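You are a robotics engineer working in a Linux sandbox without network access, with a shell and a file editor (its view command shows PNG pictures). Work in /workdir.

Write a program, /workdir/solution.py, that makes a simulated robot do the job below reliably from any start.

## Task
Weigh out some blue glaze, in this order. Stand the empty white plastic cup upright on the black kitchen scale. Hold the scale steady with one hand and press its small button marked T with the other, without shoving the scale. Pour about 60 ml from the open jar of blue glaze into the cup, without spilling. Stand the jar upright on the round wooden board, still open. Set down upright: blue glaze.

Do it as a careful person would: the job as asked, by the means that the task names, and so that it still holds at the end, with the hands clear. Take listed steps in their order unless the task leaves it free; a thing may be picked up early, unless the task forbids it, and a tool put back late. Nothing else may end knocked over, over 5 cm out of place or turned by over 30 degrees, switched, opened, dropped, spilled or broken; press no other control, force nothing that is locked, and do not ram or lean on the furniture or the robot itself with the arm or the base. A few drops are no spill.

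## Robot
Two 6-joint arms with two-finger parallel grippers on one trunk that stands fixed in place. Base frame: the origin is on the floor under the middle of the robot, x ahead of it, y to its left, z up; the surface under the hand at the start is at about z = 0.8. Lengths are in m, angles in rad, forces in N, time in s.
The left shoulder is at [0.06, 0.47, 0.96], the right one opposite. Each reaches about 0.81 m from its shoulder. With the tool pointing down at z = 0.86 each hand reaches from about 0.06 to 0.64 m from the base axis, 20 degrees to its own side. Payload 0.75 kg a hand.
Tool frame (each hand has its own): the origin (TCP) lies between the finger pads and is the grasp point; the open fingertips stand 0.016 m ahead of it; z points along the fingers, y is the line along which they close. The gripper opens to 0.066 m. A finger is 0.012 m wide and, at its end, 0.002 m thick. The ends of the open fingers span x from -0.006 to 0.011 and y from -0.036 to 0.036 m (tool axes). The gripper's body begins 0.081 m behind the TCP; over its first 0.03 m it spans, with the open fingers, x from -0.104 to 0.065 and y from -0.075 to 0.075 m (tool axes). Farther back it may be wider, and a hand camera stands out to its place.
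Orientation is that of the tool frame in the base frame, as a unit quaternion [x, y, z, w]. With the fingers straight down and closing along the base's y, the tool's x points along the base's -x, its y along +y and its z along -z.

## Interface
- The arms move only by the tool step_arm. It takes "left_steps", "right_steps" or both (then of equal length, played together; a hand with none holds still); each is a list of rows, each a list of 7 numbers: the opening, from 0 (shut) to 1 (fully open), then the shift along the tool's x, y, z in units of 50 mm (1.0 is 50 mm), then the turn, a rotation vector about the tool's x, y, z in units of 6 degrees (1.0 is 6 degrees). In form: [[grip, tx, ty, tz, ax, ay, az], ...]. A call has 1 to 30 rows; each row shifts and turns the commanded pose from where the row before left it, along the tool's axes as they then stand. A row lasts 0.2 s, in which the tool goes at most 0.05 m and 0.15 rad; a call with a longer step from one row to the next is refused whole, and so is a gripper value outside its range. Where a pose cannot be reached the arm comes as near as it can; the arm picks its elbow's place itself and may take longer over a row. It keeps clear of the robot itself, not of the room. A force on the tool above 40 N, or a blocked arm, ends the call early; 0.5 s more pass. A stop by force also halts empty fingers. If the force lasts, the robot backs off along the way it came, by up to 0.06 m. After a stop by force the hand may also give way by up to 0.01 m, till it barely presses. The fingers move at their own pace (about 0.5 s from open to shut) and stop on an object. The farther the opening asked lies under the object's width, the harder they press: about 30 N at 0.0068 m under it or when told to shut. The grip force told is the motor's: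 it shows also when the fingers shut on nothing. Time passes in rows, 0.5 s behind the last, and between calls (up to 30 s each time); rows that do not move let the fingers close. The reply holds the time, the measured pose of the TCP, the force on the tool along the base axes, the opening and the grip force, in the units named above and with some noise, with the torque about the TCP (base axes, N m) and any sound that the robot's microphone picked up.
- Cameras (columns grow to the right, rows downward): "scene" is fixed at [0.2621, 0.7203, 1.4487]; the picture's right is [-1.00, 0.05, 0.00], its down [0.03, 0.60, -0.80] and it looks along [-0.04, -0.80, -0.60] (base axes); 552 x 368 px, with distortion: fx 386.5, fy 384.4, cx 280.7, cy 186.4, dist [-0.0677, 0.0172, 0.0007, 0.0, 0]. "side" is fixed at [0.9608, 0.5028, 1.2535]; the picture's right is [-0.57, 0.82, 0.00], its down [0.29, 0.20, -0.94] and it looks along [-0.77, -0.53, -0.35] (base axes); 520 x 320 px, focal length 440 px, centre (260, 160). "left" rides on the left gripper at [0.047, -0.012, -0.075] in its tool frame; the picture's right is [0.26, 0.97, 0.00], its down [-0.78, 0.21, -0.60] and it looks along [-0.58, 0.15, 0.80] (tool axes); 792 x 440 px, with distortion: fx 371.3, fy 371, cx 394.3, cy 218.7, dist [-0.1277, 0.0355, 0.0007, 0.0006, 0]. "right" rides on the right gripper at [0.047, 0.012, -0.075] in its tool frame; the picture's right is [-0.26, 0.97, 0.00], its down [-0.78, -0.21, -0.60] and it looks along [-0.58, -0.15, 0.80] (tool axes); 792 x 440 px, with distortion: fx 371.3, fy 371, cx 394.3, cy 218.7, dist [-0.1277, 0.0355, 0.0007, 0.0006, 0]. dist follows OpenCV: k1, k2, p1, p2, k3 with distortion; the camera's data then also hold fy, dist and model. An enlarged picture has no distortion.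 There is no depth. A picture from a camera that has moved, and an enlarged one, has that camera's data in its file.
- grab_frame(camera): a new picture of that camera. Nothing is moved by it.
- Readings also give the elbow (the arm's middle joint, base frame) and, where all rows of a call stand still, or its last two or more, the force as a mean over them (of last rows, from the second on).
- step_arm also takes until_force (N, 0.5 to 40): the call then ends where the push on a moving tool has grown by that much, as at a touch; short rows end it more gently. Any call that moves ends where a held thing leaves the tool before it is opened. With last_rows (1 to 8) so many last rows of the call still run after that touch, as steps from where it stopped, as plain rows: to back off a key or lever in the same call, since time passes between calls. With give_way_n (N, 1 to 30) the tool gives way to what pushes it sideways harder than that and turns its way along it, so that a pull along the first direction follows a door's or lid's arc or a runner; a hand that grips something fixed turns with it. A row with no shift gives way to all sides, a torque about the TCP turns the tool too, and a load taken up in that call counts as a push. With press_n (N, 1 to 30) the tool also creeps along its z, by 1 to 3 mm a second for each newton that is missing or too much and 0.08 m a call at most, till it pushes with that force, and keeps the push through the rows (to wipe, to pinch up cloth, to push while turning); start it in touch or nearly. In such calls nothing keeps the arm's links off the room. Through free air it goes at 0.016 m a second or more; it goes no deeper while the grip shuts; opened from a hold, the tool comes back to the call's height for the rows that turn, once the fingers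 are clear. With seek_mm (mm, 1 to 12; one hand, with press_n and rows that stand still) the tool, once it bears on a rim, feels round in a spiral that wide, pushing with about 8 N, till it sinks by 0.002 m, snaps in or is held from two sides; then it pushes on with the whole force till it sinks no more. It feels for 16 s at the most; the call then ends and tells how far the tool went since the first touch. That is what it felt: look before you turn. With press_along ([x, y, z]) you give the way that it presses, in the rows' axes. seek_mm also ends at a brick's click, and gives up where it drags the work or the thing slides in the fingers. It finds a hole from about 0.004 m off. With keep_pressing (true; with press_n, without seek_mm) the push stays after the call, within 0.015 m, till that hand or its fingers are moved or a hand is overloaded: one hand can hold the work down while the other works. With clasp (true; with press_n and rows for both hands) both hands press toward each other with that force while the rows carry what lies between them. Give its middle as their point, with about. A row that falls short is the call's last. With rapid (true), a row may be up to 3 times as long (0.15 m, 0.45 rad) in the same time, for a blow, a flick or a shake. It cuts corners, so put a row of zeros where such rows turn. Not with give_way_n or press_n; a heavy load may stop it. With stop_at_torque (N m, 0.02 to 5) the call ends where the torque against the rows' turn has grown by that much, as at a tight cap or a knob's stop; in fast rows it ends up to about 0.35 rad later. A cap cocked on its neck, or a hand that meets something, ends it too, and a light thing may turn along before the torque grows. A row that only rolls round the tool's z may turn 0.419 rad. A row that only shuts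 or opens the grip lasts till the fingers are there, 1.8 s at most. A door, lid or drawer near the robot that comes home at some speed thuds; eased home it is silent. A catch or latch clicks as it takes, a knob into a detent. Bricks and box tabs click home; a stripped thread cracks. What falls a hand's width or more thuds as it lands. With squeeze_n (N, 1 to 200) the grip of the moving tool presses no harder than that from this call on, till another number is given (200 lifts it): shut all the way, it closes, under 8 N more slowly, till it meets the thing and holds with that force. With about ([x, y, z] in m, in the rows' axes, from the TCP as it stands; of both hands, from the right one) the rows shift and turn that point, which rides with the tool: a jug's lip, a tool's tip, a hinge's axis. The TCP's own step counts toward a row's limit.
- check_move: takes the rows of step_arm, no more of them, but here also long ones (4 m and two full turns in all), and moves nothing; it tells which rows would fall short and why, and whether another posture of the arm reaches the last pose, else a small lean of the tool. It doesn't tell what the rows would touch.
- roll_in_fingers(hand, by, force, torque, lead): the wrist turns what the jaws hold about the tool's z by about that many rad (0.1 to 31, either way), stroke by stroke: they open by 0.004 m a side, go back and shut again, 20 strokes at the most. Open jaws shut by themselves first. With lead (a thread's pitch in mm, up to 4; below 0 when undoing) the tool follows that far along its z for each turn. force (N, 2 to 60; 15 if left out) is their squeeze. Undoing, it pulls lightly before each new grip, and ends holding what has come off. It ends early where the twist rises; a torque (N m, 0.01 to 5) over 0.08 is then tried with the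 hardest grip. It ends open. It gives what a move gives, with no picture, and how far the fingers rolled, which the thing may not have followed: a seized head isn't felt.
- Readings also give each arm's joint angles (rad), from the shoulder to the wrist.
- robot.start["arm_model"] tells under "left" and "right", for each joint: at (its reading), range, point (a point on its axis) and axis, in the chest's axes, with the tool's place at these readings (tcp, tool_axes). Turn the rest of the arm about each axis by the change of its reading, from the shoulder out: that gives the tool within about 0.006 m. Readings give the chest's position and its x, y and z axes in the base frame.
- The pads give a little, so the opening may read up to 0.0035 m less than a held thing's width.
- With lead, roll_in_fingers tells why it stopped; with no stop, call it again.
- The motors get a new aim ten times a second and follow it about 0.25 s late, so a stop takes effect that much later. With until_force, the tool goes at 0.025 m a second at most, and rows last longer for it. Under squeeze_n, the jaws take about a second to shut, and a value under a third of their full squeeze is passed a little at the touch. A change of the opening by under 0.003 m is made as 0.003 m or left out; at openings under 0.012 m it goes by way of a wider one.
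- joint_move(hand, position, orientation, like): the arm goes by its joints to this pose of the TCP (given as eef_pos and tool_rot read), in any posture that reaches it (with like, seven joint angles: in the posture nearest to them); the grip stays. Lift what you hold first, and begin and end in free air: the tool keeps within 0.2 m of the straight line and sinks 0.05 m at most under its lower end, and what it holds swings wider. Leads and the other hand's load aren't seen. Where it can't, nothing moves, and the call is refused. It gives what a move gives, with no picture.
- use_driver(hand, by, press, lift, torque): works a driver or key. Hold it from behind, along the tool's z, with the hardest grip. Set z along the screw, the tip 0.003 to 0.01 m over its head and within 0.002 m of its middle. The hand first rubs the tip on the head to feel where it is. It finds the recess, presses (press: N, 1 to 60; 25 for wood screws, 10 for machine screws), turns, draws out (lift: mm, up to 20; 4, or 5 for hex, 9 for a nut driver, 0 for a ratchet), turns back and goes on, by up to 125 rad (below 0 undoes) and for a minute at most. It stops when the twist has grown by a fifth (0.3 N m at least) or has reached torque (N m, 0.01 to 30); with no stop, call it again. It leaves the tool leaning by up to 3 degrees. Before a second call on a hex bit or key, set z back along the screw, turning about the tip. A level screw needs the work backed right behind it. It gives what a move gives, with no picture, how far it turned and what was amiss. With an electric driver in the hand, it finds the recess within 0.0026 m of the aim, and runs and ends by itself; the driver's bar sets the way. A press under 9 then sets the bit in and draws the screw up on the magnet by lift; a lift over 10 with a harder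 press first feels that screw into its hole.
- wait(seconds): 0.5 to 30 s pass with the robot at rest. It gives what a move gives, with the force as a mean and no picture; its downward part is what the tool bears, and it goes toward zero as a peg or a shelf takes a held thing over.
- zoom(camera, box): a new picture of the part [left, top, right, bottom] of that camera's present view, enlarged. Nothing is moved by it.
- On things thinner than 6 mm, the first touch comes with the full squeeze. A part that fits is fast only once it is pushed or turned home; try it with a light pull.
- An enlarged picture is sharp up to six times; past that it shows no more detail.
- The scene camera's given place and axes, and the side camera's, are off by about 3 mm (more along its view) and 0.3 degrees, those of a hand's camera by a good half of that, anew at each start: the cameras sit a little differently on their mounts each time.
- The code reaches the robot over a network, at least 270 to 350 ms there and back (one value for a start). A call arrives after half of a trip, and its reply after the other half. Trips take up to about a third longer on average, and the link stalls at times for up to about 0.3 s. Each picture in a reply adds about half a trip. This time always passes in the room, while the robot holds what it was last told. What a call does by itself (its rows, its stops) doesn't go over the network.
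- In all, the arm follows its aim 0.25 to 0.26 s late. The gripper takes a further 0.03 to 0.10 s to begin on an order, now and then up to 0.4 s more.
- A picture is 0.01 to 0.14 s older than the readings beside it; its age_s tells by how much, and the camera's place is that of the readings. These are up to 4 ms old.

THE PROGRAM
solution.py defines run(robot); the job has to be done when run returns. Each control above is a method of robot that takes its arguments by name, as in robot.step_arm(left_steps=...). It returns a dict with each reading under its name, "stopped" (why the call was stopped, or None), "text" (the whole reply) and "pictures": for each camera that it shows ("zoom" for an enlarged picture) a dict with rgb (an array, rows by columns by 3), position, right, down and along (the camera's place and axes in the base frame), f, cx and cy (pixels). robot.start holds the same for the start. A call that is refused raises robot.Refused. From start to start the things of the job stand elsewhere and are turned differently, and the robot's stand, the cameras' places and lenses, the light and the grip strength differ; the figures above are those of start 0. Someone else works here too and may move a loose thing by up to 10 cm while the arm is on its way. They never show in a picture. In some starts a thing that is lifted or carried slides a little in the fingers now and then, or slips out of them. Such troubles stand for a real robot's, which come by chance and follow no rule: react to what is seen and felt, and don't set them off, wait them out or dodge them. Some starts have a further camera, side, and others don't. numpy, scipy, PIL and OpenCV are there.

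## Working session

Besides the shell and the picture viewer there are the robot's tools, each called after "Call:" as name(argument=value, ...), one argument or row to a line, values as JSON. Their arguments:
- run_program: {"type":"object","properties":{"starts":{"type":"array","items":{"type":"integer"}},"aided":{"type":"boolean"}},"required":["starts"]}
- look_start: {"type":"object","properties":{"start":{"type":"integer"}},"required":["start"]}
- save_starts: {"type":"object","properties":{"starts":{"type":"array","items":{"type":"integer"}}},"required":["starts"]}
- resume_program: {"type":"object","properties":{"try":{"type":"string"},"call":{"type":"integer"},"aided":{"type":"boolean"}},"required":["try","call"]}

Start 0 reads:
time_s: 0.0
left_eef_pos: [0.2725, 0.1003, 1.0809]
left_tool_rot: [0.001, 1.0, 0.005, -0.003]
left_wrist_force: [-0.3, 0.1, 0.3]
left_ft_torque: [0.0, -0.03, 0.01]
left_finger_gap: 0.066
left_finger_force: 0.0
left_joint angles: [1.051, 0.25, 0.0, 1.171, 0.0, 1.733, 1.049]
left_elbow: [0.1261, 0.355, 1.236]
right_eef_pos: [0.2704, -0.1045, 1.1155]
right_tool_rot: [-0.001, 1.0, -0.004, -0.004]
right_wrist_force: [-0.2, -0.3, -0.1]
right_ft_torque: [-0.03, -0.02, -0.02]
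right_finger_gap: 0.066
right_finger_force: 0.1
right_joint angles: [1.047, 0.26, 0.0, 1.038, 0.003, 1.852, 1.045]
right_elbow: [0.127, -0.3529, 1.2349]
chest position: [0.0, -0.0, 0.9601]
chest axes: [[1.0, -0.0002, 0.0], [0.0002, 1.0, 0.0], [0.0, 0.0, 1.0]]
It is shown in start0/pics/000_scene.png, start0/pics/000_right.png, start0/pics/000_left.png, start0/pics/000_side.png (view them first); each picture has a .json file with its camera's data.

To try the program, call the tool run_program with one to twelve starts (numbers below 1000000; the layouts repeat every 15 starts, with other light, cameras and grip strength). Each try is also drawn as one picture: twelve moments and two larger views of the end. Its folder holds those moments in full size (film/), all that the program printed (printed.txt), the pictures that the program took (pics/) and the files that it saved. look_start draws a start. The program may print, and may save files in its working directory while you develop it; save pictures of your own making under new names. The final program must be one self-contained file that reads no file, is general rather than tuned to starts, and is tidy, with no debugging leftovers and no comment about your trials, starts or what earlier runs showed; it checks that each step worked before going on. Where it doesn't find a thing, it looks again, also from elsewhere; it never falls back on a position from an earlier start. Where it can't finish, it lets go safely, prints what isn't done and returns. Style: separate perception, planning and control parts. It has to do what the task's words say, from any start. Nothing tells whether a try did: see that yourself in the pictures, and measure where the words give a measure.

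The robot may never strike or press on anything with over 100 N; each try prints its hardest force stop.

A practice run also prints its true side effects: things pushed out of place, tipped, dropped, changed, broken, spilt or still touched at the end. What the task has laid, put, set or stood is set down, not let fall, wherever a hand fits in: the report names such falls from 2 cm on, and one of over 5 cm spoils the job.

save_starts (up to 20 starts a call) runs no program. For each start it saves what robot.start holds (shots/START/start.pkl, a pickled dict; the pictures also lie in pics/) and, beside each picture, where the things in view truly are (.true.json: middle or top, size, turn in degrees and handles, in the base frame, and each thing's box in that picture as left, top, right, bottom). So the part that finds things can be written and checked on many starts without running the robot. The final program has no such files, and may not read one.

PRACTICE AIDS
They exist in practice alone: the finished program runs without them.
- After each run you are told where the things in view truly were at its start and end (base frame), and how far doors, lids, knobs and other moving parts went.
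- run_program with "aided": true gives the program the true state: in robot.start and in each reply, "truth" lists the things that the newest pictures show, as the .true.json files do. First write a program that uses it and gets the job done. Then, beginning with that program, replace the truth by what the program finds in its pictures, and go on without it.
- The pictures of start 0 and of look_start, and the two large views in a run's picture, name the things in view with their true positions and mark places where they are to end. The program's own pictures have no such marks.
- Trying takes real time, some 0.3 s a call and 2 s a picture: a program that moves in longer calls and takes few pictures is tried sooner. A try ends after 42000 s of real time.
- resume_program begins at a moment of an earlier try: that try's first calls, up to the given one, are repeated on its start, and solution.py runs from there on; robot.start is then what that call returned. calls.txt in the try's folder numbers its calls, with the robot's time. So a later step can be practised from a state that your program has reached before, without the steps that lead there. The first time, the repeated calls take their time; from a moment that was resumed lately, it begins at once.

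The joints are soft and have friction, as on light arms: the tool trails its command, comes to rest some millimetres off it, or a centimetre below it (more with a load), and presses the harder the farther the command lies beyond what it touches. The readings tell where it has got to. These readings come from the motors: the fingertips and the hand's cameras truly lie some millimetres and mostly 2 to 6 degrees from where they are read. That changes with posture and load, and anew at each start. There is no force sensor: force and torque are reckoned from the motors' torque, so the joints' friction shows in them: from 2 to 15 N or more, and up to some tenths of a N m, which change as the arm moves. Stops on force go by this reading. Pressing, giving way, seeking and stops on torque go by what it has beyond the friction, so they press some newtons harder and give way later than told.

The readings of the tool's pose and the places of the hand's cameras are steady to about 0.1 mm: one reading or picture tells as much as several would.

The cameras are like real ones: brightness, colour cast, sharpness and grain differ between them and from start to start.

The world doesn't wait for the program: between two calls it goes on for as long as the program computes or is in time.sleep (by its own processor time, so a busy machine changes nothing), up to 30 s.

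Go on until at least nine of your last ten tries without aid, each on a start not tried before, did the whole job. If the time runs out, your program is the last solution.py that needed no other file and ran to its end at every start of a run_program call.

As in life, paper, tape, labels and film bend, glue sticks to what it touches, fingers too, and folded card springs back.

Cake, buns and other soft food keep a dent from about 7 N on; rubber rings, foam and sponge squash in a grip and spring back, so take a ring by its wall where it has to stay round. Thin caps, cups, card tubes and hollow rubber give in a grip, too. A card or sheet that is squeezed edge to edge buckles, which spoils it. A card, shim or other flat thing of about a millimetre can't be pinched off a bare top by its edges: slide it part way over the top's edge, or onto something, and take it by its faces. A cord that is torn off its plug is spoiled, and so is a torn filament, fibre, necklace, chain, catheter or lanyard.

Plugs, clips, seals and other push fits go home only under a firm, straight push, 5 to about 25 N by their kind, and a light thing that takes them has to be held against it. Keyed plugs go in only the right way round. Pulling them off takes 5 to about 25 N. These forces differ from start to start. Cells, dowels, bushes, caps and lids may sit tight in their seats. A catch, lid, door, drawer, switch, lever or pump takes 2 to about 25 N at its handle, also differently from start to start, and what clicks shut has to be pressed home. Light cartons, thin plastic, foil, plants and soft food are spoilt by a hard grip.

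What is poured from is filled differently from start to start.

```bash
cd /workdir; ls -laR . | head -60; cat start0/pics/*.json | head -150; nproc; free -g; python3 -c "import cv2, scipy, numpy; print(cv2.__version__, scipy.__version__, numpy.__version__)"; pip list 2>/dev/null
```

```text
.:
total 16
drwxr-xr-x  4 agent agent 4096 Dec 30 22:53 .
drwxr-xr-x 22 root  root  4096 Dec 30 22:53 ..
drwxr-xr-x  2 agent agent 4096 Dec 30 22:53 pics
drwxr-xr-x  3 agent agent 4096 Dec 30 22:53 start0

./pics:
total 8
drwxr-xr-x 2 agent agent 4096 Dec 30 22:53 .
drwxr-xr-x 4 agent agent 4096 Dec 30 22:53 ..

./start0:
total 12
drwxr-xr-x 3 agent agent 4096 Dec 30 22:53 .
drwxr-xr-x 4 agent agent 4096 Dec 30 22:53 ..
drwxr-xr-x 2 agent agent 4096 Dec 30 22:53 pics

./start0/pics:
total 1420
drwxr-xr-x 2 agent agent   4096 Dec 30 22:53 .
drwxr-xr-x 3 agent agent   4096 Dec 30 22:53 ..
-rw-r--r-- 1 agent agent    275 Jan  1  1970 000_left.json
-rw-r--r-- 1 agent agent 423228 Jan  1  1970 000_left.png
-rw-r--r-- 1 agent agent    278 Jan  1  1970 000_right.json
-rw-r--r-- 1 agent agent 459484 Jan  1  1970 000_right.png
-rw-r--r-- 1 agent agent    273 Jan  1  1970 000_scene.json
-rw-r--r-- 1 agent agent 283545 Jan  1  1970 000_scene.png
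-rw-r--r-- 1 agent agent    198 Jan  1  1970 000_side.json
-rw-r--r-- 1 agent agent 253881 Jan  1  1970 000_side.png
{"position": [0.226, 0.0866, 1.1564], "right": [-0.2534, 0.9672, 0.0115], "down": [0.7793, 0.1971, 0.5948], "along": [0.5731, 0.1597, -0.8038], "f": 371.3, "cx": 394.3, "cy": 218.7, "fy": 371.0, "dist": [-0.1277, 0.0355, 0.0007, 0.0006, 0], "model": "radial", "age_s": 0.047}{"position": [0.2234, -0.0904, 1.1902], "right": [0.255, 0.9669, -0.0086], "down": [0.7801, -0.2004, 0.5927], "along": [0.5714, -0.1579, -0.8054], "f": 371.3, "cx": 394.3, "cy": 218.7, "fy": 371.0, "dist": [-0.1277, 0.0355, 0.0007, 0.0006, 0], "model": "radial", "age_s": 0.029}{"position": [0.2621, 0.7203, 1.4487], "right": [-0.9986, 0.0521, 0.0], "down": [0.0311, 0.5971, -0.8016], "along": [-0.0417, -0.8005, -0.5979], "f": 386.5, "cx": 280.7, "cy": 186.4, "fy": 384.4, "dist": [-0.0677, 0.0172, 0.0007, 0.0, 0], "model": "radial", "age_s": 0.113}{"position": [0.9608, 0.5028, 1.2535], "right": [-0.5674, 0.8235, 0.0], "down": [0.2869, 0.1977, -0.9373], "along": [-0.7719, -0.5318, -0.3484], "f": 439.6, "cx": 260.0, "cy": 160.0, "age_s": 0.115}2
               total        used        free      shared  buff/cache   available
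Mem:               3           0           3           0           0           3
Swap:              0           0           0
4.12.0 1.16.1 2.3.5
```

View /workdir/start0/pics/000_scene.png

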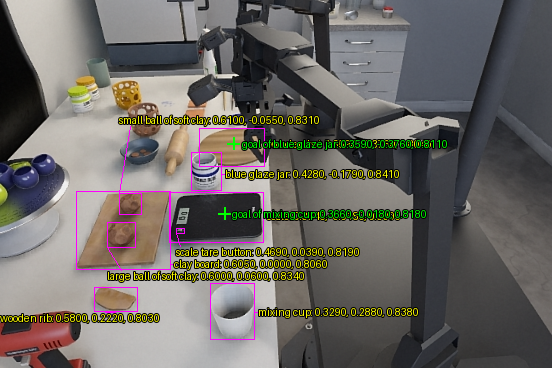

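View /workdir/start0/pics/000_right.png

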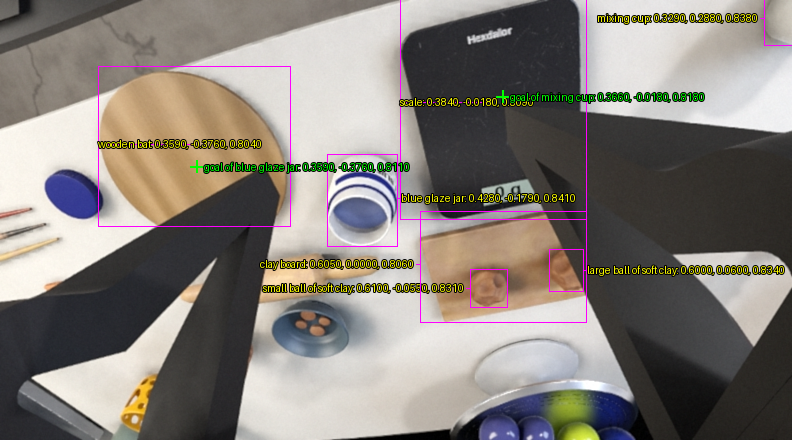

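View /workdir/start0/pics/000_left.png

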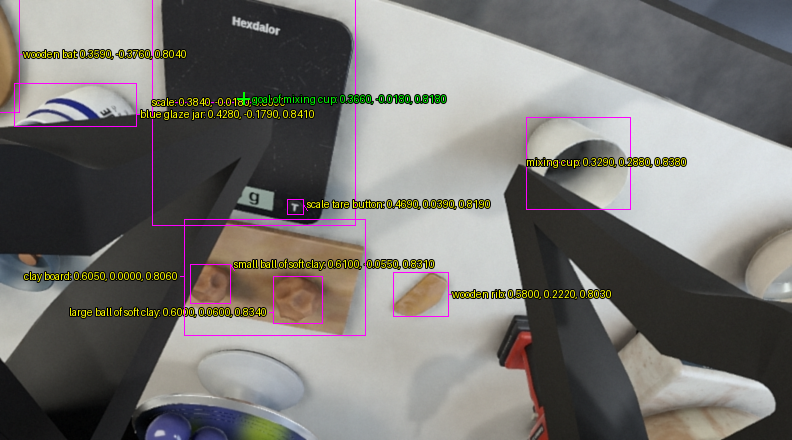

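View /workdir/start0/pics/000_side.png

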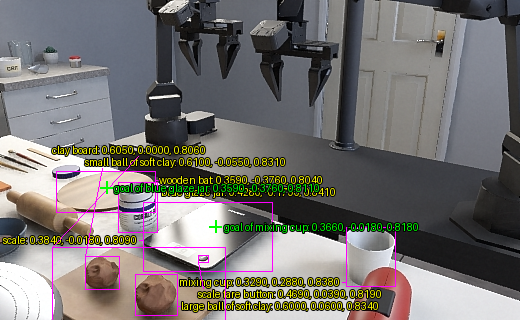

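Call:
save_starts(
  starts=[0,1,2,3,4,5,6,7,8,9,10,11,12,13,14,15,16,17,18,19],
)

```text
shots/0: start.pkl, pics/000_scene.true.json, pics/000_right.true.json, pics/000_left.true.json, pics/000_side.true.json
shots/1: start.pkl, pics/000_scene.true.json, pics/000_right.true.json, pics/000_left.true.json, pics/000_side.true.json
shots/2: start.pkl, pics/000_scene.true.json, pics/000_right.true.json, pics/000_left.true.json, pics/000_side.true.json
shots/3: start.pkl, pics/000_scene.true.json, pics/000_right.true.json, pics/000_left.true.json, pics/000_side.true.json
shots/4: start.pkl, pics/000_scene.true.json, pics/000_right.true.json, pics/000_left.true.json, pics/000_side.true.json
shots/5: start.pkl, pics/000_scene.true.json, pics/000_right.true.json, pics/000_left.true.json, pics/000_side.true.json
shots/6: start.pkl, pics/000_scene.true.json, pics/000_right.true.json, pics/000_left.true.json, pics/000_side.true.json
shots/7: start.pkl, pics/000_scene.true.json, pics/000_right.true.json, pics/000_left.true.json, pics/000_side.true.json
shots/8: start.pkl, pics/000_scene.true.json, pics/000_right.true.json, pics/000_left.true.json, pics/000_side.true.json
shots/9: start.pkl, pics/000_scene.true.json, pics/000_right.true.json, pics/000_left.true.json, pics/000_side.true.json
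shots/10: start.pkl, pics/000_scene.true.json, pics/000_right.true.json, pics/000_left.true.json, pics/000_side.true.json
shots/11: start.pkl, pics/000_scene.true.json, pics/000_right.true.json, pics/000_left.true.json, pics/000_side.true.json
shots/12: start.pkl, pics/000_scene.true.json, pics/000_right.true.json, pics/000_left.true.json, pics/000_side.true.json
shots/13: start.pkl, pics/000_scene.true.json, pics/000_right.true.json, pics/000_left.true.json, pics/000_side.true.json
shots/14: start.pkl, pics/000_scene.true.json, pics/000_right.true.json, pics/000_left.true.json, pics/000_side.true.json
shots/15: start.pkl, pics/000_scene.true.json, pics/000_right.true.json, pics/000_left.true.json, pics/000_side.true.json
shots/16: start.pkl, pics/000_scene.true.json, pics/000_right.true.json, pics/000_left.true.json, pics/000_side.true.json
shots/17: start.pkl, pics/000_scene.true.json, pics/000_right.true.json, pics/000_left.true.json, pics/000_side.true.json
shots/18: start.pkl, pics/000_scene.true.json, pics/000_right.true.json, pics/000_left.true.json, pics/000_side.true.json
shots/19: start.pkl, pics/000_scene.true.json, pics/000_right.true.json, pics/000_left.true.json, pics/000_side.true.json
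```

```bash
cd /workdir; ls shots/0 shots/0/pics; for c in scene right left side; do cat shots/0/pics/000_$c.true.json; echo; done; python3 -c "
import pickle
s=pickle.load(open('shots/0/start.pkl','rb'))
for k,v in s.items():
    if k=='pictures':
        for c,p in v.items(): print(c,{a:(b.shape if a=='rgb' else b) for a,b in p.items()})
    else: print(k,repr(v))
"
```

```text
shots/0:
pics
start.pkl

shots/0/pics:
000_left.json
000_left.png
000_left.true.json
000_right.json
000_right.png
000_right.true.json
000_scene.json
000_scene.png
000_scene.true.json
000_side.json
000_side.png
000_side.true.json
{"time_s": 0.0, "things": [{"name": "mixing cup", "centre": [0.329, 0.288, 0.838], "size": [0.08, 0.078, 0.075], "yaw": 23.0, "tilt": 0, "foot_top_z": [0.8, 0.875], "box": [210, 283, 254, 339]}, {"name": "scale pan", "top": [0.366, -0.018, 0.818], "size": [0.146, 0.14], "yaw": 91.0}, {"name": "scale", "centre": [0.384, -0.018, 0.809], "size": [0.17, 0.22, 0.018], "yaw": 91.0, "tilt": 0, "foot_top_z": [0.8, 0.818], "box": [169, 192, 263, 242]}, {"name": "scale tare button", "centre": [0.469, 0.039, 0.819], "handles": [[0.469, 0.039, 0.821]], "moves": "slides", "axis": [0.0, 0.0, -1.0], "now": -0.0, "shut_open": [0.0, 0.002], "box": [176, 228, 184, 233]}, {"name": "blue glaze jar", "centre": [0.428, -0.179, 0.841], "size": [0.076, 0.076, 0.083], "yaw": -179.0, "tilt": 0, "foot_top_z": [0.8, 0.883], "box": [191, 152, 221, 190]}, {"name": "wooden bat", "centre": [0.359, -0.376, 0.804], "size": [0.23, 0.23, 0.008], "yaw": -176.0, "tilt": 0, "foot_top_z": [0.8, 0.808], "box": [199, 128, 264, 166]}, {"name": "large ball of soft clay", "centre": [0.6, 0.06, 0.834], "corners": [[0.63, 0.068, 0.835], [0.592, 0.089, 0.83], [0.571, 0.057, 0.825], [0.611, 0.031, 0.831]], "top_z": 0.86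, "box": [107, 222, 135, 247]}, {"name": "wooden rib", "centre": [0.58, 0.222, 0.803], "size": [0.088, 0.044, 0.007], "yaw": -20.0, "tilt": 0, "foot_top_z": [0.8, 0.807], "box": [94, 287, 137, 311]}, {"name": "small ball of soft clay", "centre": [0.61, -0.055, 0.831], "corners": [[0.628, -0.039, 0.84], [0.593, -0.034, 0.829], [0.593, -0.075, 0.83], [0.627, -0.075, 0.83]], "top_z": 0.854, "box": [119, 193, 141, 214]}, {"name": "clay board", "centre": [0.605, 0.0, 0.806], "size": [0.26, 0.17, 0.012], "yaw": -88.0, "tilt": 0, "foot_top_z": [0.8, 0.812], "box": [76, 191, 170, 269]}]}
{"time_s": 0.0, "things": [{"name": "mixing cup", "centre": [0.329, 0.288, 0.838], "size": [0.08, 0.078, 0.075], "yaw": 23.0, "tilt": 0, "foot_top_z": [0.8, 0.875], "box": [764, -3, 795, 45]}, {"name": "scale pan", "top": [0.366, -0.018, 0.818], "size": [0.146, 0.14], "yaw": 91.0}, {"name": "scale", "centre": [0.384, -0.018, 0.809], "size": [0.17, 0.22, 0.018], "yaw": 91.0, "tilt": 0, "foot_top_z": [0.8, 0.818], "box": [400, -10, 586, 219]}, {"name": "scale tare button", "centre": [0.469, 0.039, 0.819], "handles": [[0.469, 0.039, 0.821]], "moves": "slides", "axis": [0.0, 0.0, -1.0], "now": -0.0, "shut_open": [0.0, 0.002]}, {"name": "blue glaze jar", "centre": [0.428, -0.179, 0.841], "size": [0.076, 0.076, 0.083], "yaw": -179.0, "tilt": 0, "foot_top_z": [0.8, 0.883], "box": [327, 154, 397, 246]}, {"name": "wooden bat", "centre": [0.359, -0.376, 0.804], "size": [0.23, 0.23, 0.008], "yaw": -176.0, "tilt": 0, "foot_top_z": [0.8, 0.808], "box": [98, 66, 290, 226]}, {"name": "large ball of soft clay", "centre": [0.6, 0.06, 0.834], "corners": [[0.63, 0.068, 0.835], [0.592, 0.089, 0.83], [0.571, 0.057, 0.825], [0.611, 0.031, 0.831]], "top_z": 0.86, "box": [549, 249, 583, 291]}, {"name": "wooden rib", "centre":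 [0.58, 0.222, 0.803], "size": [0.088, 0.044, 0.007], "yaw": -20.0, "tilt": 0, "foot_top_z": [0.8, 0.807]}, {"name": "small ball of soft clay", "centre": [0.61, -0.055, 0.831], "corners": [[0.628, -0.039, 0.84], [0.593, -0.034, 0.829], [0.593, -0.075, 0.83], [0.627, -0.075, 0.83]], "top_z": 0.854, "box": [470, 269, 507, 307]}, {"name": "clay board", "centre": [0.605, 0.0, 0.806], "size": [0.26, 0.17, 0.012], "yaw": -88.0, "tilt": 0, "foot_top_z": [0.8, 0.812], "box": [420, 211, 586, 322]}]}
{"time_s": 0.0, "things": [{"name": "mixing cup", "centre": [0.329, 0.288, 0.838], "size": [0.08, 0.078, 0.075], "yaw": 23.0, "tilt": 0, "foot_top_z": [0.8, 0.875], "box": [526, 117, 630, 209]}, {"name": "scale pan", "top": [0.366, -0.018, 0.818], "size": [0.146, 0.14], "yaw": 91.0}, {"name": "scale", "centre": [0.384, -0.018, 0.809], "size": [0.17, 0.22, 0.018], "yaw": 91.0, "tilt": 0, "foot_top_z": [0.8, 0.818], "box": [152, -19, 355, 225]}, {"name": "scale tare button", "centre": [0.469, 0.039, 0.819], "handles": [[0.469, 0.039, 0.821]], "moves": "slides", "axis": [0.0, 0.0, -1.0], "now": -0.0, "shut_open": [0.0, 0.002], "box": [287, 199, 303, 214]}, {"name": "blue glaze jar", "centre": [0.428, -0.179, 0.841], "size": [0.076, 0.076, 0.083], "yaw": -179.0, "tilt": 0, "foot_top_z": [0.8, 0.883], "box": [14, 83, 136, 126]}, {"name": "wooden bat", "centre": [0.359, -0.376, 0.804], "size": [0.23, 0.23, 0.008], "yaw": -176.0, "tilt": 0, "foot_top_z": [0.8, 0.808], "box": [-5, -3, 19, 112]}, {"name": "large ball of soft clay", "centre": [0.6, 0.06, 0.834], "corners": [[0.63, 0.068, 0.835], [0.592, 0.089, 0.83], [0.571, 0.057, 0.825], [0.611, 0.031, 0.831]], "top_z": 0.86, "box": [273, 276, 322, 323]}, {"name": "wooden rib", "centre": [0.58, 0.222, 0.803], "size": [0.088, 0.044, 0.007], "yaw":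 -20.0, "tilt": 0, "foot_top_z": [0.8, 0.807], "box": [393, 272, 448, 316]}, {"name": "small ball of soft clay", "centre": [0.61, -0.055, 0.831], "corners": [[0.628, -0.039, 0.84], [0.593, -0.034, 0.829], [0.593, -0.075, 0.83], [0.627, -0.075, 0.83]], "top_z": 0.854, "box": [190, 264, 230, 303]}, {"name": "clay board", "centre": [0.605, 0.0, 0.806], "size": [0.26, 0.17, 0.012], "yaw": -88.0, "tilt": 0, "foot_top_z": [0.8, 0.812], "box": [184, 219, 365, 335]}]}
{"time_s": 0.0, "things": [{"name": "mixing cup", "centre": [0.329, 0.288, 0.838], "size": [0.08, 0.078, 0.075], "yaw": 23.0, "tilt": 0, "foot_top_z": [0.8, 0.875], "box": [346, 227, 395, 286]}, {"name": "scale pan", "top": [0.366, -0.018, 0.818], "size": [0.146, 0.14], "yaw": 91.0}, {"name": "scale", "centre": [0.384, -0.018, 0.809], "size": [0.17, 0.22, 0.018], "yaw": 91.0, "tilt": 0, "foot_top_z": [0.8, 0.818], "box": [143, 202, 272, 271]}, {"name": "scale tare button", "centre": [0.469, 0.039, 0.819], "handles": [[0.469, 0.039, 0.821]], "moves": "slides", "axis": [0.0, 0.0, -1.0], "now": -0.0, "shut_open": [0.0, 0.002], "box": [198, 255, 208, 262]}, {"name": "blue glaze jar", "centre": [0.428, -0.179, 0.841], "size": [0.076, 0.076, 0.083], "yaw": -179.0, "tilt": 0, "foot_top_z": [0.8, 0.883], "box": [118, 182, 157, 232]}, {"name": "wooden bat", "centre": [0.359, -0.376, 0.804], "size": [0.23, 0.23, 0.008], "yaw": -176.0, "tilt": 0, "foot_top_z": [0.8, 0.808], "box": [56, 171, 155, 212]}, {"name": "large ball of soft clay", "centre": [0.6, 0.06, 0.834], "corners": [[0.63, 0.068, 0.835], [0.592, 0.089, 0.83], [0.571, 0.057, 0.825], [0.611, 0.031, 0.831]], "top_z": 0.86, "box": [135, 274, 177, 315]}, {"name": "wooden rib", "centre": [0.58, 0.222, 0.803], "size": [0.088, 0.044, 0.007], "yaw": -20.0, "tilt": 0, "foot_top_z":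 [0.8, 0.807]}, {"name": "small ball of soft clay", "centre": [0.61, -0.055, 0.831], "corners": [[0.628, -0.039, 0.84], [0.593, -0.034, 0.829], [0.593, -0.075, 0.83], [0.627, -0.075, 0.83]], "top_z": 0.854, "box": [85, 256, 119, 289]}, {"name": "clay board", "centre": [0.605, 0.0, 0.806], "size": [0.26, 0.17, 0.012], "yaw": -88.0, "tilt": 0, "foot_top_z": [0.8, 0.812], "box": [52, 247, 225, 320]}]}
stopped None
text 'time_s: 0.0\nleft_eef_pos: [0.2725, 0.1003, 1.0809]\nleft_tool_rot: [0.001, 1.0, 0.005, -0.003]\nleft_wrist_force: [-0.3, 0.1, 0.3]\nleft_ft_torque: [0.0, -0.03, 0.01]\nleft_finger_gap: 0.066\nleft_finger_force: 0.0\nleft_joint angles: [1.051, 0.25, 0.0, 1.171, 0.0, 1.733, 1.049]\nleft_elbow: [0.1261, 0.355, 1.236]\nright_eef_pos: [0.2704, -0.1045, 1.1155]\nright_tool_rot: [-0.001, 1.0, -0.004, -0.004]\nright_wrist_force: [-0.2, -0.3, -0.1]\nright_ft_torque: [-0.03, -0.02, -0.02]\nright_finger_gap: 0.066\nright_finger_force: 0.1\nright_joint angles: [1.047, 0.26, 0.0, 1.038, 0.003, 1.852, 1.045]\nright_elbow: [0.127, -0.3529, 1.2349]\nchest position: [0.0, -0.0, 0.9601]\nchest axes: [[1.0, -0.0002, 0.0], [0.0002, 1.0, 0.0], [0.0, 0.0, 1.0]]'
time_s 0.0
left_eef_pos [0.2725, 0.1003, 1.0809]
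left_tool_rot [0.001, 1.0, 0.005, -0.003]
left_wrist_force [-0.3, 0.1, 0.3]
left_ft_torque [0.0, -0.03, 0.01]
left_finger_gap 0.066
left_finger_force 0.0
left_joint angles [1.051, 0.25, 0.0, 1.171, 0.0, 1.733, 1.049]
left_elbow [0.1261, 0.355, 1.236]
right_eef_pos [0.2704, -0.1045, 1.1155]
right_tool_rot [-0.001, 1.0, -0.004, -0.004]
right_wrist_force [-0.2, -0.3, -0.1]
right_ft_torque [-0.03, -0.02, -0.02]
right_finger_gap 0.066
right_finger_force 0.1
right_joint angles [1.047, 0.26, 0.0, 1.038, 0.003, 1.852, 1.045]
right_elbow [0.127, -0.3529, 1.2349]
chest position [0.0, -0.0, 0.9601]
chest axes [[1.0, -0.0002, 0.0], [0.0002, 1.0, 0.0], [0.0, 0.0, 1.0]]
scene {'position': array([0.2621, 0.7203, 1.4487]), 'right': array([-0.9986,  0.0521,  0.    ]), 'down': array([ 0.0311,  0.5971, -0.8016]), 'along': array([-0.0417, -0.8005, -0.5979]), 'f': 386.5, 'cx': 280.7, 'cy': 186.4, 'fy': 384.4, 'dist': array([-0.0677,  0.0172,  0.0007,  0.    ,  0.    ]), 'model': 'radial', 'age_s': 0.113, 'rgb': (368, 552, 3)}
right {'position': array([ 0.2234, -0.0904,  1.1902]), 'right': array([ 0.255 ,  0.9669, -0.0086]), 'down': array([ 0.7801, -0.2004,  0.5927]), 'along': array([ 0.5714, -0.1579, -0.8054]), 'f': 371.3, 'cx': 394.3, 'cy': 218.7, 'fy': 371.0, 'dist': array([-0.1277,  0.0355,  0.0007,  0.0006,  0.    ]), 'model': 'radial', 'age_s': 0.029, 'rgb': (440, 792, 3)}
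left {'position': array([0.226 , 0.0866, 1.1564]), 'right': array([-0.2534,  0.9672,  0.0115]), 'down': array([0.7793, 0.1971, 0.5948]), 'along': array([ 0.5731,  0.1597, -0.8038]), 'f': 371.3, 'cx': 394.3, 'cy': 218.7, 'fy': 371.0, 'dist': array([-0.1277,  0.0355,  0.0007,  0.0006,  0.    ]), 'model': 'radial', 'age_s': 0.047, 'rgb': (440, 792, 3)}
side {'position': array([0.9608, 0.5028, 1.2535]), 'right': array([-0.5674,  0.8235,  0.    ]), 'down': array([ 0.2869,  0.1977, -0.9373]), 'along': array([-0.7719, -0.5318, -0.3484]), 'f': 439.6, 'cx': 260.0, 'cy': 160.0, 'age_s': 0.115, 'rgb': (320, 520, 3)}
arm_model {'left': {'at': [1.05016, 0.25011, 0.0, 1.17059, -0.0007, 1.73276, 1.04807], 'range': [[-3.05433, 3.05433], [-1.81514, 1.22173], [0.0, 0.0], [0.03491, 3.10669], [-3.05433, 3.05433], [-1.8326, 2.19911], [-3.05433, 3.05433]], 'point': [[0.06, 0.47, -0.048], [0.06, 0.47, 0.0], [0.06, 0.47, 0.0], [0.1257, 0.3555, 0.2759], [0.224, 0.184, 0.3058], [0.2732, 0.0982, 0.3208], [0.2727, 0.0993, 0.216]], 'axis': [[0.0, 0.0, -1.0], [0.8675, 0.4975, 0.0], [0.0, 0.0, 0.0], [0.8675, 0.4975, 0.0], [-0.4919, 0.8577, -0.1496], [0.8674, 0.4976, 0.0007], [0.0053, -0.0107, 0.9999]], 'slides': [False, False, False, False, False, False, False], 'tcp': [0.2722, 0.1003, 0.1211], 'tool_axes': [[-1.0, 0.001, 0.0045], [0.0011, 0.9999, 0.0107], [-0.0045, 0.0107, -0.9999]]}, 'right': {'at': [1.04702, 0.26023, 0.0, 1.0383, 0.00279, 1.85267, 1.04458], 'range': [[-3.05433, 3.05433], [-1.81514, 1.22173], [0.0, 0.0], [0.03491, 3.10669], [-3.05433, 3.05433], [-1.8326, 2.19911], [-3.05433, 3.05433]], 'point': [[0.06, -0.47, -0.0481], [0.06, -0.47, 0.0], [0.06, -0.47, 0.0], [0.1274, -0.3533, 0.2746], [0.2237, -0.1865, 0.3283], [0.2719, -0.1031, 0.3552], [0.2712, -0.1038, 0.2505]], 'axis': [[0.0, 0.0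, 1.0], [-0.866, 0.5001, 0.0], [0.0, 0.0, 0.0], [-0.866, 0.5001, 0.0], [0.4817, 0.8341, 0.2688], [-0.8663, 0.4995, 0.0026], [-0.0071, -0.0071, -1.0]], 'slides': [False, False, False, False, False, False, False], 'tcp': [0.2706, -0.1045, 0.1555], 'tool_axes': [[-1.0, -0.0024, 0.0063], [-0.0024, 1.0, -0.007], [-0.0063, -0.007, -1.0]]}}
```

```bash
cd /workdir; mkdir -p tools view; cat > tools/truths.py <<'E'
import json,sys,glob,os,pickle
for s in sorted(int(x) for x in os.listdir('shots')):
    T={}
    for f in glob.glob(f'shots/{s}/pics/*.true.json'):
        for t in json.load(open(f))['things']: T[t['name']]=t
    st=pickle.load(open(f'shots/{s}/start.pkl','rb'))
    print(s, list(st['pictures']), st['left_eef_pos'], st['right_eef_pos'], st['chest position'], 'scene',st['pictures']['scene']['position'], st['pictures']['scene']['along'],st['pictures']['scene']['f'])
    for n in ['mixing cup','scale','scale pan','scale tare button','blue glaze jar','wooden bat']:
        t=T.get(n)
        if t: print('    ',n,t.get('centre',t.get('top')),t.get('size'),t.get('yaw'),t.get('foot_top_z'))
    print('    others',[(n,T[n].get('centre')) for n in T if n not in ['mixing cup','scale','scale pan','scale tare button','blue glaze jar','wooden bat']])
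E
python3 tools/truths.py
```

```text
0 ['scene', 'right', 'left', 'side'] [0.2725, 0.1003, 1.0809] [0.2704, -0.1045, 1.1155] [0.0, -0.0, 0.9601] scene [0.2621 0.7203 1.4487] [-0.0417 -0.8005 -0.5979] 386.5
     mixing cup [0.329, 0.288, 0.838] [0.08, 0.078, 0.075] 23.0 [0.8, 0.875]
     scale [0.384, -0.018, 0.809] [0.17, 0.22, 0.018] 91.0 [0.8, 0.818]
     scale pan [0.366, -0.018, 0.818] [0.146, 0.14] 91.0 None
     scale tare button [0.469, 0.039, 0.819] None None None
     blue glaze jar [0.428, -0.179, 0.841] [0.076, 0.076, 0.083] -179.0 [0.8, 0.883]
     wooden bat [0.359, -0.376, 0.804] [0.23, 0.23, 0.008] -176.0 [0.8, 0.808]
    others [('large ball of soft clay', [0.6, 0.06, 0.834]), ('wooden rib', [0.58, 0.222, 0.803]), ('small ball of soft clay', [0.61, -0.055, 0.831]), ('clay board', [0.605, 0.0, 0.806])]
1 ['scene', 'right', 'left', 'side'] [0.3159, 0.1616, 1.0816] [0.2754, -0.0908, 1.0805] [-0.0001, -0.0002, 0.9601] scene [ 0.9707 -0.7323  1.7659] [-0.541   0.4703 -0.6972] 468.1
     mixing cup [0.306, 0.221, 0.838] [0.08, 0.078, 0.075] -114.0 [0.8, 0.875]
     scale [0.351, -0.007, 0.809] [0.17, 0.22, 0.018] 87.0 [0.8, 0.818]
     scale pan [0.333, -0.006, 0.818] [0.146, 0.14] 87.0 None
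     scale tare button [0.44, 0.043, 0.819] None None None
     blue glaze jar [0.408, -0.151, 0.841] [0.076, 0.076, 0.083] 179.0 [0.8, 0.883]
     wooden bat [0.375, -0.326, 0.804] [0.23, 0.23, 0.008] 89.0 [0.8, 0.808]
    others [('wooden rib', [0.58, 0.222, 0.803]), ('large ball of soft clay', [0.6, 0.06, 0.834]), ('small ball of soft clay', [0.61, -0.055, 0.831]), ('drill direction selector', [0.618, 0.404, 0.932]), ('cordless drill', [0.608, 0.399, 0.893]), ('clay board', [0.605, 0.0, 0.806]), ('rolling pin', [0.535, -0.34, 0.828]), ('drill trigger', [0.637, 0.404, 0.915]), ('drill clutch ring', [0.663, 0.408, 0.958])]
2 ['scene', 'right', 'left', 'side'] [0.2833, 0.063, 1.0801] [0.3028, -0.1832, 1.0816] [-0.0, -0.0002, 0.9598] scene [ 0.8169 -0.1212  1.6689] [-0.5881 -0.0023 -0.8088] 468.1
     mixing cup [0.297, 0.18, 0.838] [0.08, 0.078, 0.075] -114.0 [0.8, 0.875]
     scale [0.373, -0.032, 0.809] [0.17, 0.22, 0.018] -91.0 [0.8, 0.818]
     scale pan [0.391, -0.032, 0.818] [0.146, 0.14] -91.0 None
     scale tare button [0.286, -0.085, 0.819] None None None
     blue glaze jar [0.304, -0.183, 0.841] [0.076, 0.076, 0.083] 85.0 [0.8, 0.883]
     wooden bat [0.375, -0.36, 0.804] [0.23, 0.23, 0.008] -90.0 [0.8, 0.808]
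    others [('rolling pin', [0.535, -0.34, 0.828]), ('large ball of soft clay', [0.6, 0.06, 0.834]), ('small ball of soft clay', [0.61, -0.055, 0.831]), ('clay board', [0.605, 0.0, 0.806]), ('wooden rib', [0.58, 0.222, 0.803]), ('cut-out clay disc', [0.63, -0.33, 0.809])]
3 ['scene', 'right', 'left', 'side'] [0.2746, 0.0947, 1.0809] [0.261, -0.1261, 1.081] [-0.0001, 0.0001, 0.9599] scene [0.7354 0.294  1.57  ] [-0.5384 -0.4057 -0.7386] 468.1
     mixing cup [0.367, 0.182, 0.838] [0.08, 0.078, 0.075] 111.0 [0.8, 0.875]
     scale [0.323, -0.003, 0.809] [0.17, 0.22, 0.018] -74.0 [0.8, 0.818]
     scale pan [0.34, 0.002, 0.818] [0.146, 0.14] -74.0 None
     scale tare button [0.255, -0.079, 0.819] None None None
     blue glaze jar [0.374, -0.186, 0.841] [0.076, 0.076, 0.083] -94.0 [0.8, 0.883]
     wooden bat [0.325, -0.36, 0.804] [0.23, 0.23, 0.008] -90.0 [0.8, 0.808]
    others [('large ball of soft clay', [0.55, 0.06, 0.834]), ('small ball of soft clay', [0.56, -0.055, 0.831]), ('wooden rib', [0.53, 0.223, 0.803]), ('rolling pin', [0.485, -0.34, 0.828]), ('clay board', [0.555, 0.0, 0.806])]
4 ['scene', 'right', 'left', 'side'] [0.2745, 0.0941, 1.0809] [0.315, -0.1607, 1.0812] [-0.0001, 0.0, 0.9599] scene [ 0.8257 -1.0368  1.5458] [-0.4673  0.6966 -0.5443] 468.1
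     mixing cup [0.301, 0.17, 0.838] [0.08, 0.078, 0.075] 102.0 [0.8, 0.875]
     scale [0.341, -0.028, 0.809] [0.17, 0.22, 0.018] 90.0 [0.8, 0.818]
     scale pan [0.323, -0.028, 0.818] [0.146, 0.14] 90.0 None
     scale tare button [0.427, 0.028, 0.819] None None None
     blue glaze jar [0.257, -0.173, 0.841] [0.076, 0.076, 0.083] -6.0 [0.8, 0.883]
     wooden bat [0.325, -0.36, 0.804] [0.23, 0.23, 0.008] -90.0 [0.8, 0.808]
    others [('rolling pin', [0.485, -0.34, 0.828]), ('small ball of soft clay', [0.56, -0.055, 0.831]), ('large ball of soft clay', [0.55, 0.06, 0.834]), ('clay board', [0.555, 0.0, 0.806]), ('wooden rib', [0.53, 0.222, 0.803]), ('cut-out clay disc', [0.62, -0.33, 0.809]), ('scrap dish', [0.6, -0.33, 0.818])]
5 ['scene', 'right', 'left', 'side'] [0.2745, 0.0942, 1.1039] [0.26, -0.1284, 1.0816] [-0.0, 0.0001, 0.96] scene [ 0.6705 -0.6369  1.6098] [-0.4202  0.4664 -0.7784] 319.6
     mixing cup [0.288, 0.227, 0.838] [0.08, 0.078, 0.075] 9.0 [0.8, 0.875]
     scale [0.346, 0.011, 0.809] [0.17, 0.22, 0.018] 66.0 [0.8, 0.818]
     scale pan [0.33, 0.018, 0.818] [0.146, 0.14] 66.0 None
     scale tare button [0.447, 0.027, 0.819] None None None
     blue glaze jar [0.438, -0.181, 0.841] [0.076, 0.076, 0.083] 72.0 [0.8, 0.883]
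     wooden bat [0.359, -0.38, 0.804] [0.23, 0.23, 0.008] -83.0 [0.8, 0.808]
    others [('large ball of soft clay', [0.6, 0.06, 0.834]), ('rolling pin', [0.535, -0.34, 0.828]), ('small ball of soft clay', [0.61, -0.055, 0.831])]
6 ['scene', 'right', 'left', 'side'] [0.2787, 0.0821, 1.0799] [0.2673, -0.1104, 1.0806] [-0.0001, -0.0002, 0.9599] scene [ 0.8474 -0.5854  1.4567] [-0.6001  0.4597 -0.6547] 390.4
     mixing cup [0.325, 0.232, 0.838] [0.08, 0.078, 0.075] -90.0 [0.8, 0.875]
     scale [0.334, 0.015, 0.809] [0.17, 0.22, 0.018] -91.0 [0.8, 0.818]
     scale pan [0.352, 0.015, 0.818] [0.146, 0.14] -91.0 None
     scale tare button [0.247, -0.039, 0.819] None None None
     blue glaze jar [0.253, -0.143, 0.841] [0.076, 0.076, 0.083] 33.0 [0.8, 0.883]
     wooden bat [0.326, -0.389, 0.804] [0.23, 0.23, 0.008] 2.0 [0.8, 0.808]
    others [('large ball of soft clay', [0.55, 0.06, 0.834]), ('small ball of soft clay', [0.56, -0.055, 0.831]), ('wooden rib', [0.53, 0.223, 0.803]), ('clay board', [0.555, 0.0, 0.806]), ('rolling pin', [0.485, -0.34, 0.828])]
7 ['scene', 'right', 'left', 'side'] [0.2694, 0.108, 1.0804] [0.293, -0.1995, 1.1347] [0.0001, 0.0001, 0.96] scene [ 0.6148 -0.5638  1.6515] [-0.3955  0.4108 -0.8215] 327.3
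     mixing cup [0.279, 0.168, 0.838] [0.08, 0.078, 0.075] -167.0 [0.8, 0.875]
     scale [0.315, 0.006, 0.809] [0.17, 0.22, 0.018] -98.0 [0.8, 0.818]
     scale pan [0.333, 0.004, 0.818] [0.146, 0.14] -98.0 None
     scale tare button [0.223, -0.037, 0.819] None None None
     blue glaze jar [0.389, -0.171, 0.841] [0.076, 0.076, 0.083] -25.0 [0.8, 0.883]
     wooden bat [0.323, -0.376, 0.804] [0.23, 0.23, 0.008] 90.0 [0.8, 0.808]
    others [('large ball of soft clay', [0.55, 0.06, 0.834]), ('rolling pin', [0.485, -0.34, 0.828]), ('wooden rib', [0.53, 0.222, 0.803]), ('clay board', [0.555, 0.0, 0.806]), ('small ball of soft clay', [0.56, -0.055, 0.831])]
8 ['scene', 'right', 'left', 'side'] [0.2661, 0.1163, 1.1033] [0.2641, -0.1206, 1.0815] [0.0, 0.0001, 0.96] scene [0.8261 0.1322 1.6039] [-0.6421 -0.2701 -0.7175] 445.9
     mixing cup [0.326, 0.206, 0.838] [0.08, 0.078, 0.075] -89.0 [0.8, 0.875]
     scale [0.288, -0.007, 0.809] [0.17, 0.22, 0.018] 177.0 [0.8, 0.818]
     scale pan [0.287, -0.025, 0.818] [0.146, 0.14] 177.0 None
     scale tare button [0.237, 0.081, 0.819] None None None
     blue glaze jar [0.388, -0.212, 0.841] [0.076, 0.076, 0.083] -30.0 [0.8, 0.883]
     wooden bat [0.325, -0.41, 0.804] [0.23, 0.23, 0.008] -90.0 [0.8, 0.808]
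    others [('small ball of soft clay', [0.56, -0.105, 0.831]), ('wooden rib', [0.53, 0.172, 0.803]), ('large ball of soft clay', [0.55, 0.01, 0.834]), ('clay board', [0.555, -0.05, 0.806]), ('drill direction selector', [0.568, 0.354, 0.932]), ('rolling pin', [0.485, -0.39, 0.828]), ('cordless drill', [0.558, 0.349, 0.893]), ('drill clutch ring', [0.613, 0.358, 0.958])]
9 ['scene', 'right', 'left', 'side'] [0.2706, 0.1048, 1.0815] [0.262, -0.1239, 1.0813] [-0.0001, -0.0, 0.96] scene [ 0.8712 -0.8857  1.6409] [-0.5059  0.604  -0.6158] 468.1
     mixing cup [0.305, 0.233, 0.838] [0.08, 0.078, 0.075] -141.0 [0.8, 0.875]
     scale [0.34, 0.05, 0.809] [0.17, 0.22, 0.018] -90.0 [0.8, 0.818]
     scale pan [0.358, 0.05, 0.818] [0.146, 0.14] -90.0 None
     scale tare button [0.254, -0.005, 0.819] None None None
     blue glaze jar [0.241, -0.123, 0.841] [0.076, 0.076, 0.083] 116.0 [0.8, 0.883]
     wooden bat [0.325, -0.31, 0.804] [0.23, 0.23, 0.008] -90.0 [0.8, 0.808]
    others [('rolling pin', [0.485, -0.29, 0.828]), ('large ball of soft clay', [0.55, 0.11, 0.834]), ('small ball of soft clay', [0.56, -0.005, 0.831]), ('clay board', [0.555, 0.05, 0.806]), ('wooden rib', [0.53, 0.273, 0.803]), ('cut-out clay disc', [0.58, -0.28, 0.809])]
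10 ['scene', 'right', 'left', 'side'] [0.2839, 0.0587, 1.0807] [0.3535, -0.2236, 1.0815] [0.0001, 0.0001, 0.96] scene [0.5494 0.2822 1.6879] [-0.3595 -0.421  -0.8328] 422.3
     mixing cup [0.342, 0.152, 0.838] [0.08, 0.078, 0.075] 54.0 [0.8, 0.875]
     scale [0.329, -0.045, 0.809] [0.17, 0.22, 0.018] -169.0 [0.8, 0.818]
     scale pan [0.332, -0.063, 0.818] [0.146, 0.14] -169.0 None
     scale tare button [0.259, 0.03, 0.819] None None None
     blue glaze jar [0.294, -0.239, 0.841] [0.076, 0.076, 0.083] 85.0 [0.8, 0.883]
     wooden bat [0.336, -0.421, 0.804] [0.23, 0.23, 0.008] 179.0 [0.8, 0.808]
    others [('rolling pin', [0.535, -0.39, 0.828]), ('small ball of soft clay', [0.61, -0.105, 0.831]), ('large ball of soft clay', [0.6, 0.01, 0.834]), ('clay board', [0.605, -0.05, 0.806]), ('cut-out clay disc', [0.67, -0.38, 0.809]), ('wooden rib', [0.58, 0.173, 0.803]), ('scrap dish', [0.65, -0.38, 0.818])]
11 ['scene', 'right', 'left', 'side'] [0.2804, 0.0747, 1.08] [0.3015, -0.1855, 1.1227] [-0.0, -0.0001, 0.96] scene [ 0.8513 -0.1362  1.6902] [-0.581   0.0331 -0.8132] 468.1
     mixing cup [0.362, 0.224, 0.838] [0.08, 0.078, 0.075] -32.0 [0.8, 0.875]
     scale [0.358, -0.007, 0.809] [0.17, 0.22, 0.018] -84.0 [0.8, 0.818]
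     scale pan [0.376, -0.005, 0.818] [0.146, 0.14] -84.0 None
     scale tare button [0.279, -0.071, 0.819] None None None
     blue glaze jar [0.437, -0.178, 0.841] [0.076, 0.076, 0.083] -52.0 [0.8, 0.883]
     wooden bat [0.367, -0.385, 0.804] [0.23, 0.23, 0.008] 86.0 [0.8, 0.808]
    others [('large ball of soft clay', [0.6, 0.06, 0.834]), ('rolling pin', [0.535, -0.34, 0.828]), ('clay board', [0.605, 0.0, 0.806]), ('small ball of soft clay', [0.61, -0.055, 0.831]), ('wooden rib', [0.58, 0.222, 0.803])]
12 ['scene', 'right', 'left', 'side'] [0.2679, 0.1111, 1.1019] [0.3072, -0.1776, 1.0817] [0.0, -0.0001, 0.96] scene [0.7547 0.3872 1.4769] [-0.5798 -0.5315 -0.6175] 468.1
     mixing cup [0.338, 0.174, 0.838] [0.08, 0.078, 0.075] 154.0 [0.8, 0.875]
     scale [0.33, 0.001, 0.809] [0.17, 0.22, 0.018] 94.0 [0.8, 0.818]
     scale pan [0.312, 0.0, 0.818] [0.146, 0.14] 94.0 None
     scale tare button [0.411, 0.062, 0.819] None None None
     blue glaze jar [0.392, -0.211, 0.841] [0.076, 0.076, 0.083] 29.0 [0.8, 0.883]
     wooden bat [0.325, -0.41, 0.804] [0.23, 0.23, 0.008] -90.0 [0.8, 0.808]
    others [('small ball of soft clay', [0.56, -0.105, 0.831]), ('rolling pin', [0.485, -0.39, 0.828]), ('clay board', [0.555, -0.05, 0.806]), ('large ball of soft clay', [0.55, 0.01, 0.834]), ('wooden rib', [0.53, 0.172, 0.803]), ('drill direction selector', [0.568, 0.354, 0.932]), ('cordless drill', [0.558, 0.349, 0.893]), ('cut-out clay disc', [0.6, -0.36, 0.809]), ('drill trigger', [0.587, 0.354, 0.915])]
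13 ['scene', 'right', 'left', 'side'] [0.2633, 0.1231, 1.0807] [0.2741, -0.0954, 1.1164] [-0.0001, -0.0, 0.9601] scene [0.6673 0.4094 1.6315] [-0.4607 -0.4328 -0.7749] 468.1
     mixing cup [0.325, 0.293, 0.838] [0.08, 0.078, 0.075] 37.0 [0.8, 0.875]
     scale [0.312, 0.038, 0.809] [0.17, 0.22, 0.018] -82.0 [0.8, 0.818]
     scale pan [0.33, 0.04, 0.818] [0.146, 0.14] -82.0 None
     scale tare button [0.234, -0.028, 0.819] None None None
     blue glaze jar [0.374, -0.136, 0.841] [0.076, 0.076, 0.083] 173.0 [0.8, 0.883]
     wooden bat [0.325, -0.31, 0.804] [0.23, 0.23, 0.008] -90.0 [0.8, 0.808]
    others [('large ball of soft clay', [0.55, 0.11, 0.834]), ('clay board', [0.555, 0.05, 0.806]), ('small ball of soft clay', [0.56, -0.005, 0.831]), ('rolling pin', [0.485, -0.29, 0.828]), ('wooden rib', [0.53, 0.272, 0.803])]
14 ['scene', 'right', 'left', 'side'] [0.2646, 0.1197, 1.1016] [0.262, -0.1242, 1.0812] [-0.0001, 0.0002, 0.9601] scene [ 0.7254 -0.685   1.4463] [-0.4932  0.5684 -0.6586] 373.2
     mixing cup [0.365, 0.198, 0.838] [0.08, 0.078, 0.075] -80.0 [0.8, 0.875]
     scale [0.34, 0.0, 0.809] [0.17, 0.22, 0.018] -90.0 [0.8, 0.818]
     scale pan [0.358, 0.0, 0.818] [0.146, 0.14] -90.0 None
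     scale tare button [0.254, -0.055, 0.819] None None None
     blue glaze jar [0.332, -0.146, 0.841] [0.076, 0.076, 0.083] -72.0 [0.8, 0.883]
     wooden bat [0.325, -0.36, 0.804] [0.23, 0.23, 0.008] -90.0 [0.8, 0.808]
    others [('large ball of soft clay', [0.55, 0.06, 0.834]), ('small ball of soft clay', [0.56, -0.055, 0.831]), ('rolling pin', [0.485, -0.34, 0.828]), ('wooden rib', [0.53, 0.223, 0.803]), ('clay board', [0.555, 0.0, 0.806]), ('drill direction selector', [0.568, 0.405, 0.932])]
15 ['scene', 'right', 'left', 'side'] [0.267, 0.1144, 1.0816] [0.2651, -0.1167, 1.0817] [0.0, 0.0001, 0.9601] scene [0.9967 0.1783 1.5172] [-0.7408 -0.2701 -0.6151] 443.6
     mixing cup [0.329, 0.288, 0.838] [0.08, 0.078, 0.075] 23.0 [0.8, 0.875]
     scale [0.384, -0.018, 0.809] [0.17, 0.22, 0.018] 91.0 [0.8, 0.818]
     scale pan [0.366, -0.018, 0.818] [0.146, 0.14] 91.0 None
     scale tare button [0.469, 0.039, 0.819] None None None
     blue glaze jar [0.428, -0.179, 0.841] [0.076, 0.076, 0.083] -179.0 [0.8, 0.883]
     wooden bat [0.359, -0.376, 0.804] [0.23, 0.23, 0.008] -176.0 [0.8, 0.808]
    others [('large ball of soft clay', [0.6, 0.06, 0.834]), ('small ball of soft clay', [0.61, -0.055, 0.831]), ('rolling pin', [0.535, -0.34, 0.828]), ('wooden rib', [0.58, 0.222, 0.803])]
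16 ['scene', 'right', 'left', 'side'] [0.2682, 0.1117, 1.0814] [0.2731, -0.0974, 1.0807] [0.0001, 0.0001, 0.9599] scene [0.7798 0.4975 1.4176] [-0.5879 -0.5996 -0.543 ] 468.1
     mixing cup [0.306, 0.221, 0.838] [0.08, 0.078, 0.075] -114.0 [0.8, 0.875]
     scale [0.351, -0.007, 0.809] [0.17, 0.22, 0.018] 87.0 [0.8, 0.818]
     scale pan [0.333, -0.006, 0.818] [0.146, 0.14] 87.0 None
     scale tare button [0.44, 0.043, 0.819] None None None
     blue glaze jar [0.408, -0.151, 0.841] [0.076, 0.076, 0.083] 179.0 [0.8, 0.883]
     wooden bat [0.375, -0.326, 0.804] [0.23, 0.23, 0.008] 89.0 [0.8, 0.808]
    others [('small ball of soft clay', [0.61, -0.055, 0.831]), ('large ball of soft clay', [0.6, 0.06, 0.834]), ('rolling pin', [0.535, -0.34, 0.828]), ('wooden rib', [0.58, 0.222, 0.803]), ('clay board', [0.605, 0.0, 0.806])]
17 ['scene', 'right', 'left', 'side'] [0.2842, 0.058, 1.08] [0.2998, -0.1879, 1.0815] [0.0001, 0.0001, 0.96] scene [0.5555 0.523  1.5114] [-0.3603 -0.5959 -0.7177] 468.1
     mixing cup [0.297, 0.18, 0.838] [0.08, 0.078, 0.075] -114.0 [0.8, 0.875]
     scale [0.373, -0.032, 0.809] [0.17, 0.22, 0.018] -91.0 [0.8, 0.818]
     scale pan [0.391, -0.032, 0.818] [0.146, 0.14] -91.0 None
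     scale tare button [0.286, -0.085, 0.819] None None None
     blue glaze jar [0.304, -0.183, 0.841] [0.076, 0.076, 0.083] 85.0 [0.8, 0.883]
     wooden bat [0.375, -0.36, 0.804] [0.23, 0.23, 0.008] -90.0 [0.8, 0.808]
    others [('rolling pin', [0.535, -0.34, 0.828]), ('large ball of soft clay', [0.6, 0.06, 0.834]), ('small ball of soft clay', [0.61, -0.055, 0.831]), ('clay board', [0.605, 0.0, 0.806]), ('wooden rib', [0.58, 0.222, 0.803]), ('cut-out clay disc', [0.63, -0.33, 0.809])]
18 ['scene', 'right', 'left', 'side'] [0.2819, 0.0707, 1.0802] [0.3091, -0.1737, 1.1171] [0.0, 0.0, 0.96] scene [ 0.8327 -0.6352  1.9161] [-0.4092  0.3752 -0.8317] 468.1
     mixing cup [0.367, 0.182, 0.838] [0.08, 0.078, 0.075] 111.0 [0.8, 0.875]
     scale [0.323, -0.003, 0.809] [0.17, 0.22, 0.018] -74.0 [0.8, 0.818]
     scale pan [0.34, 0.002, 0.818] [0.146, 0.14] -74.0 None
     scale tare button [0.255, -0.08, 0.819] None None None
     blue glaze jar [0.374, -0.186, 0.841] [0.076, 0.076, 0.083] -94.0 [0.8, 0.883]
     wooden bat [0.325, -0.36, 0.804] [0.23, 0.23, 0.008] -90.0 [0.8, 0.808]
    others [('large ball of soft clay', [0.55, 0.06, 0.834]), ('rolling pin', [0.485, -0.34, 0.828]), ('clay board', [0.555, 0.0, 0.806]), ('small ball of soft clay', [0.56, -0.055, 0.831]), ('wooden rib', [0.53, 0.222, 0.803]), ('cut-out clay disc', [0.6, -0.31, 0.809]), ('scrap dish', [0.6, -0.33, 0.818])]
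19 ['scene', 'right', 'left', 'side'] [0.2725, 0.0996, 1.081] [0.349, -0.2303, 1.0819] [0.0002, -0.0002, 0.96] scene [ 0.7901 -0.5995  1.4564] [-0.5767  0.4838 -0.6583] 369.0
     mixing cup [0.301, 0.17, 0.838] [0.08, 0.078, 0.075] 102.0 [0.8, 0.875]
     scale [0.341, -0.028, 0.809] [0.17, 0.22, 0.018] 90.0 [0.8, 0.818]
     scale pan [0.323, -0.028, 0.818] [0.146, 0.14] 90.0 None
     scale tare button [0.427, 0.028, 0.819] None None None
     blue glaze jar [0.257, -0.173, 0.841] [0.076, 0.076, 0.083] -6.0 [0.8, 0.883]
     wooden bat [0.325, -0.36, 0.804] [0.23, 0.23, 0.008] -90.0 [0.8, 0.808]
    others [('rolling pin', [0.485, -0.34, 0.828]), ('cut-out clay disc', [0.62, -0.33, 0.809]), ('small ball of soft clay', [0.56, -0.055, 0.831]), ('large ball of soft clay', [0.55, 0.06, 0.834]), ('scrap dish', [0.6, -0.33, 0.818]), ('wooden rib', [0.53, 0.222, 0.803]), ('clay board', [0.555, 0.0, 0.806])]
```

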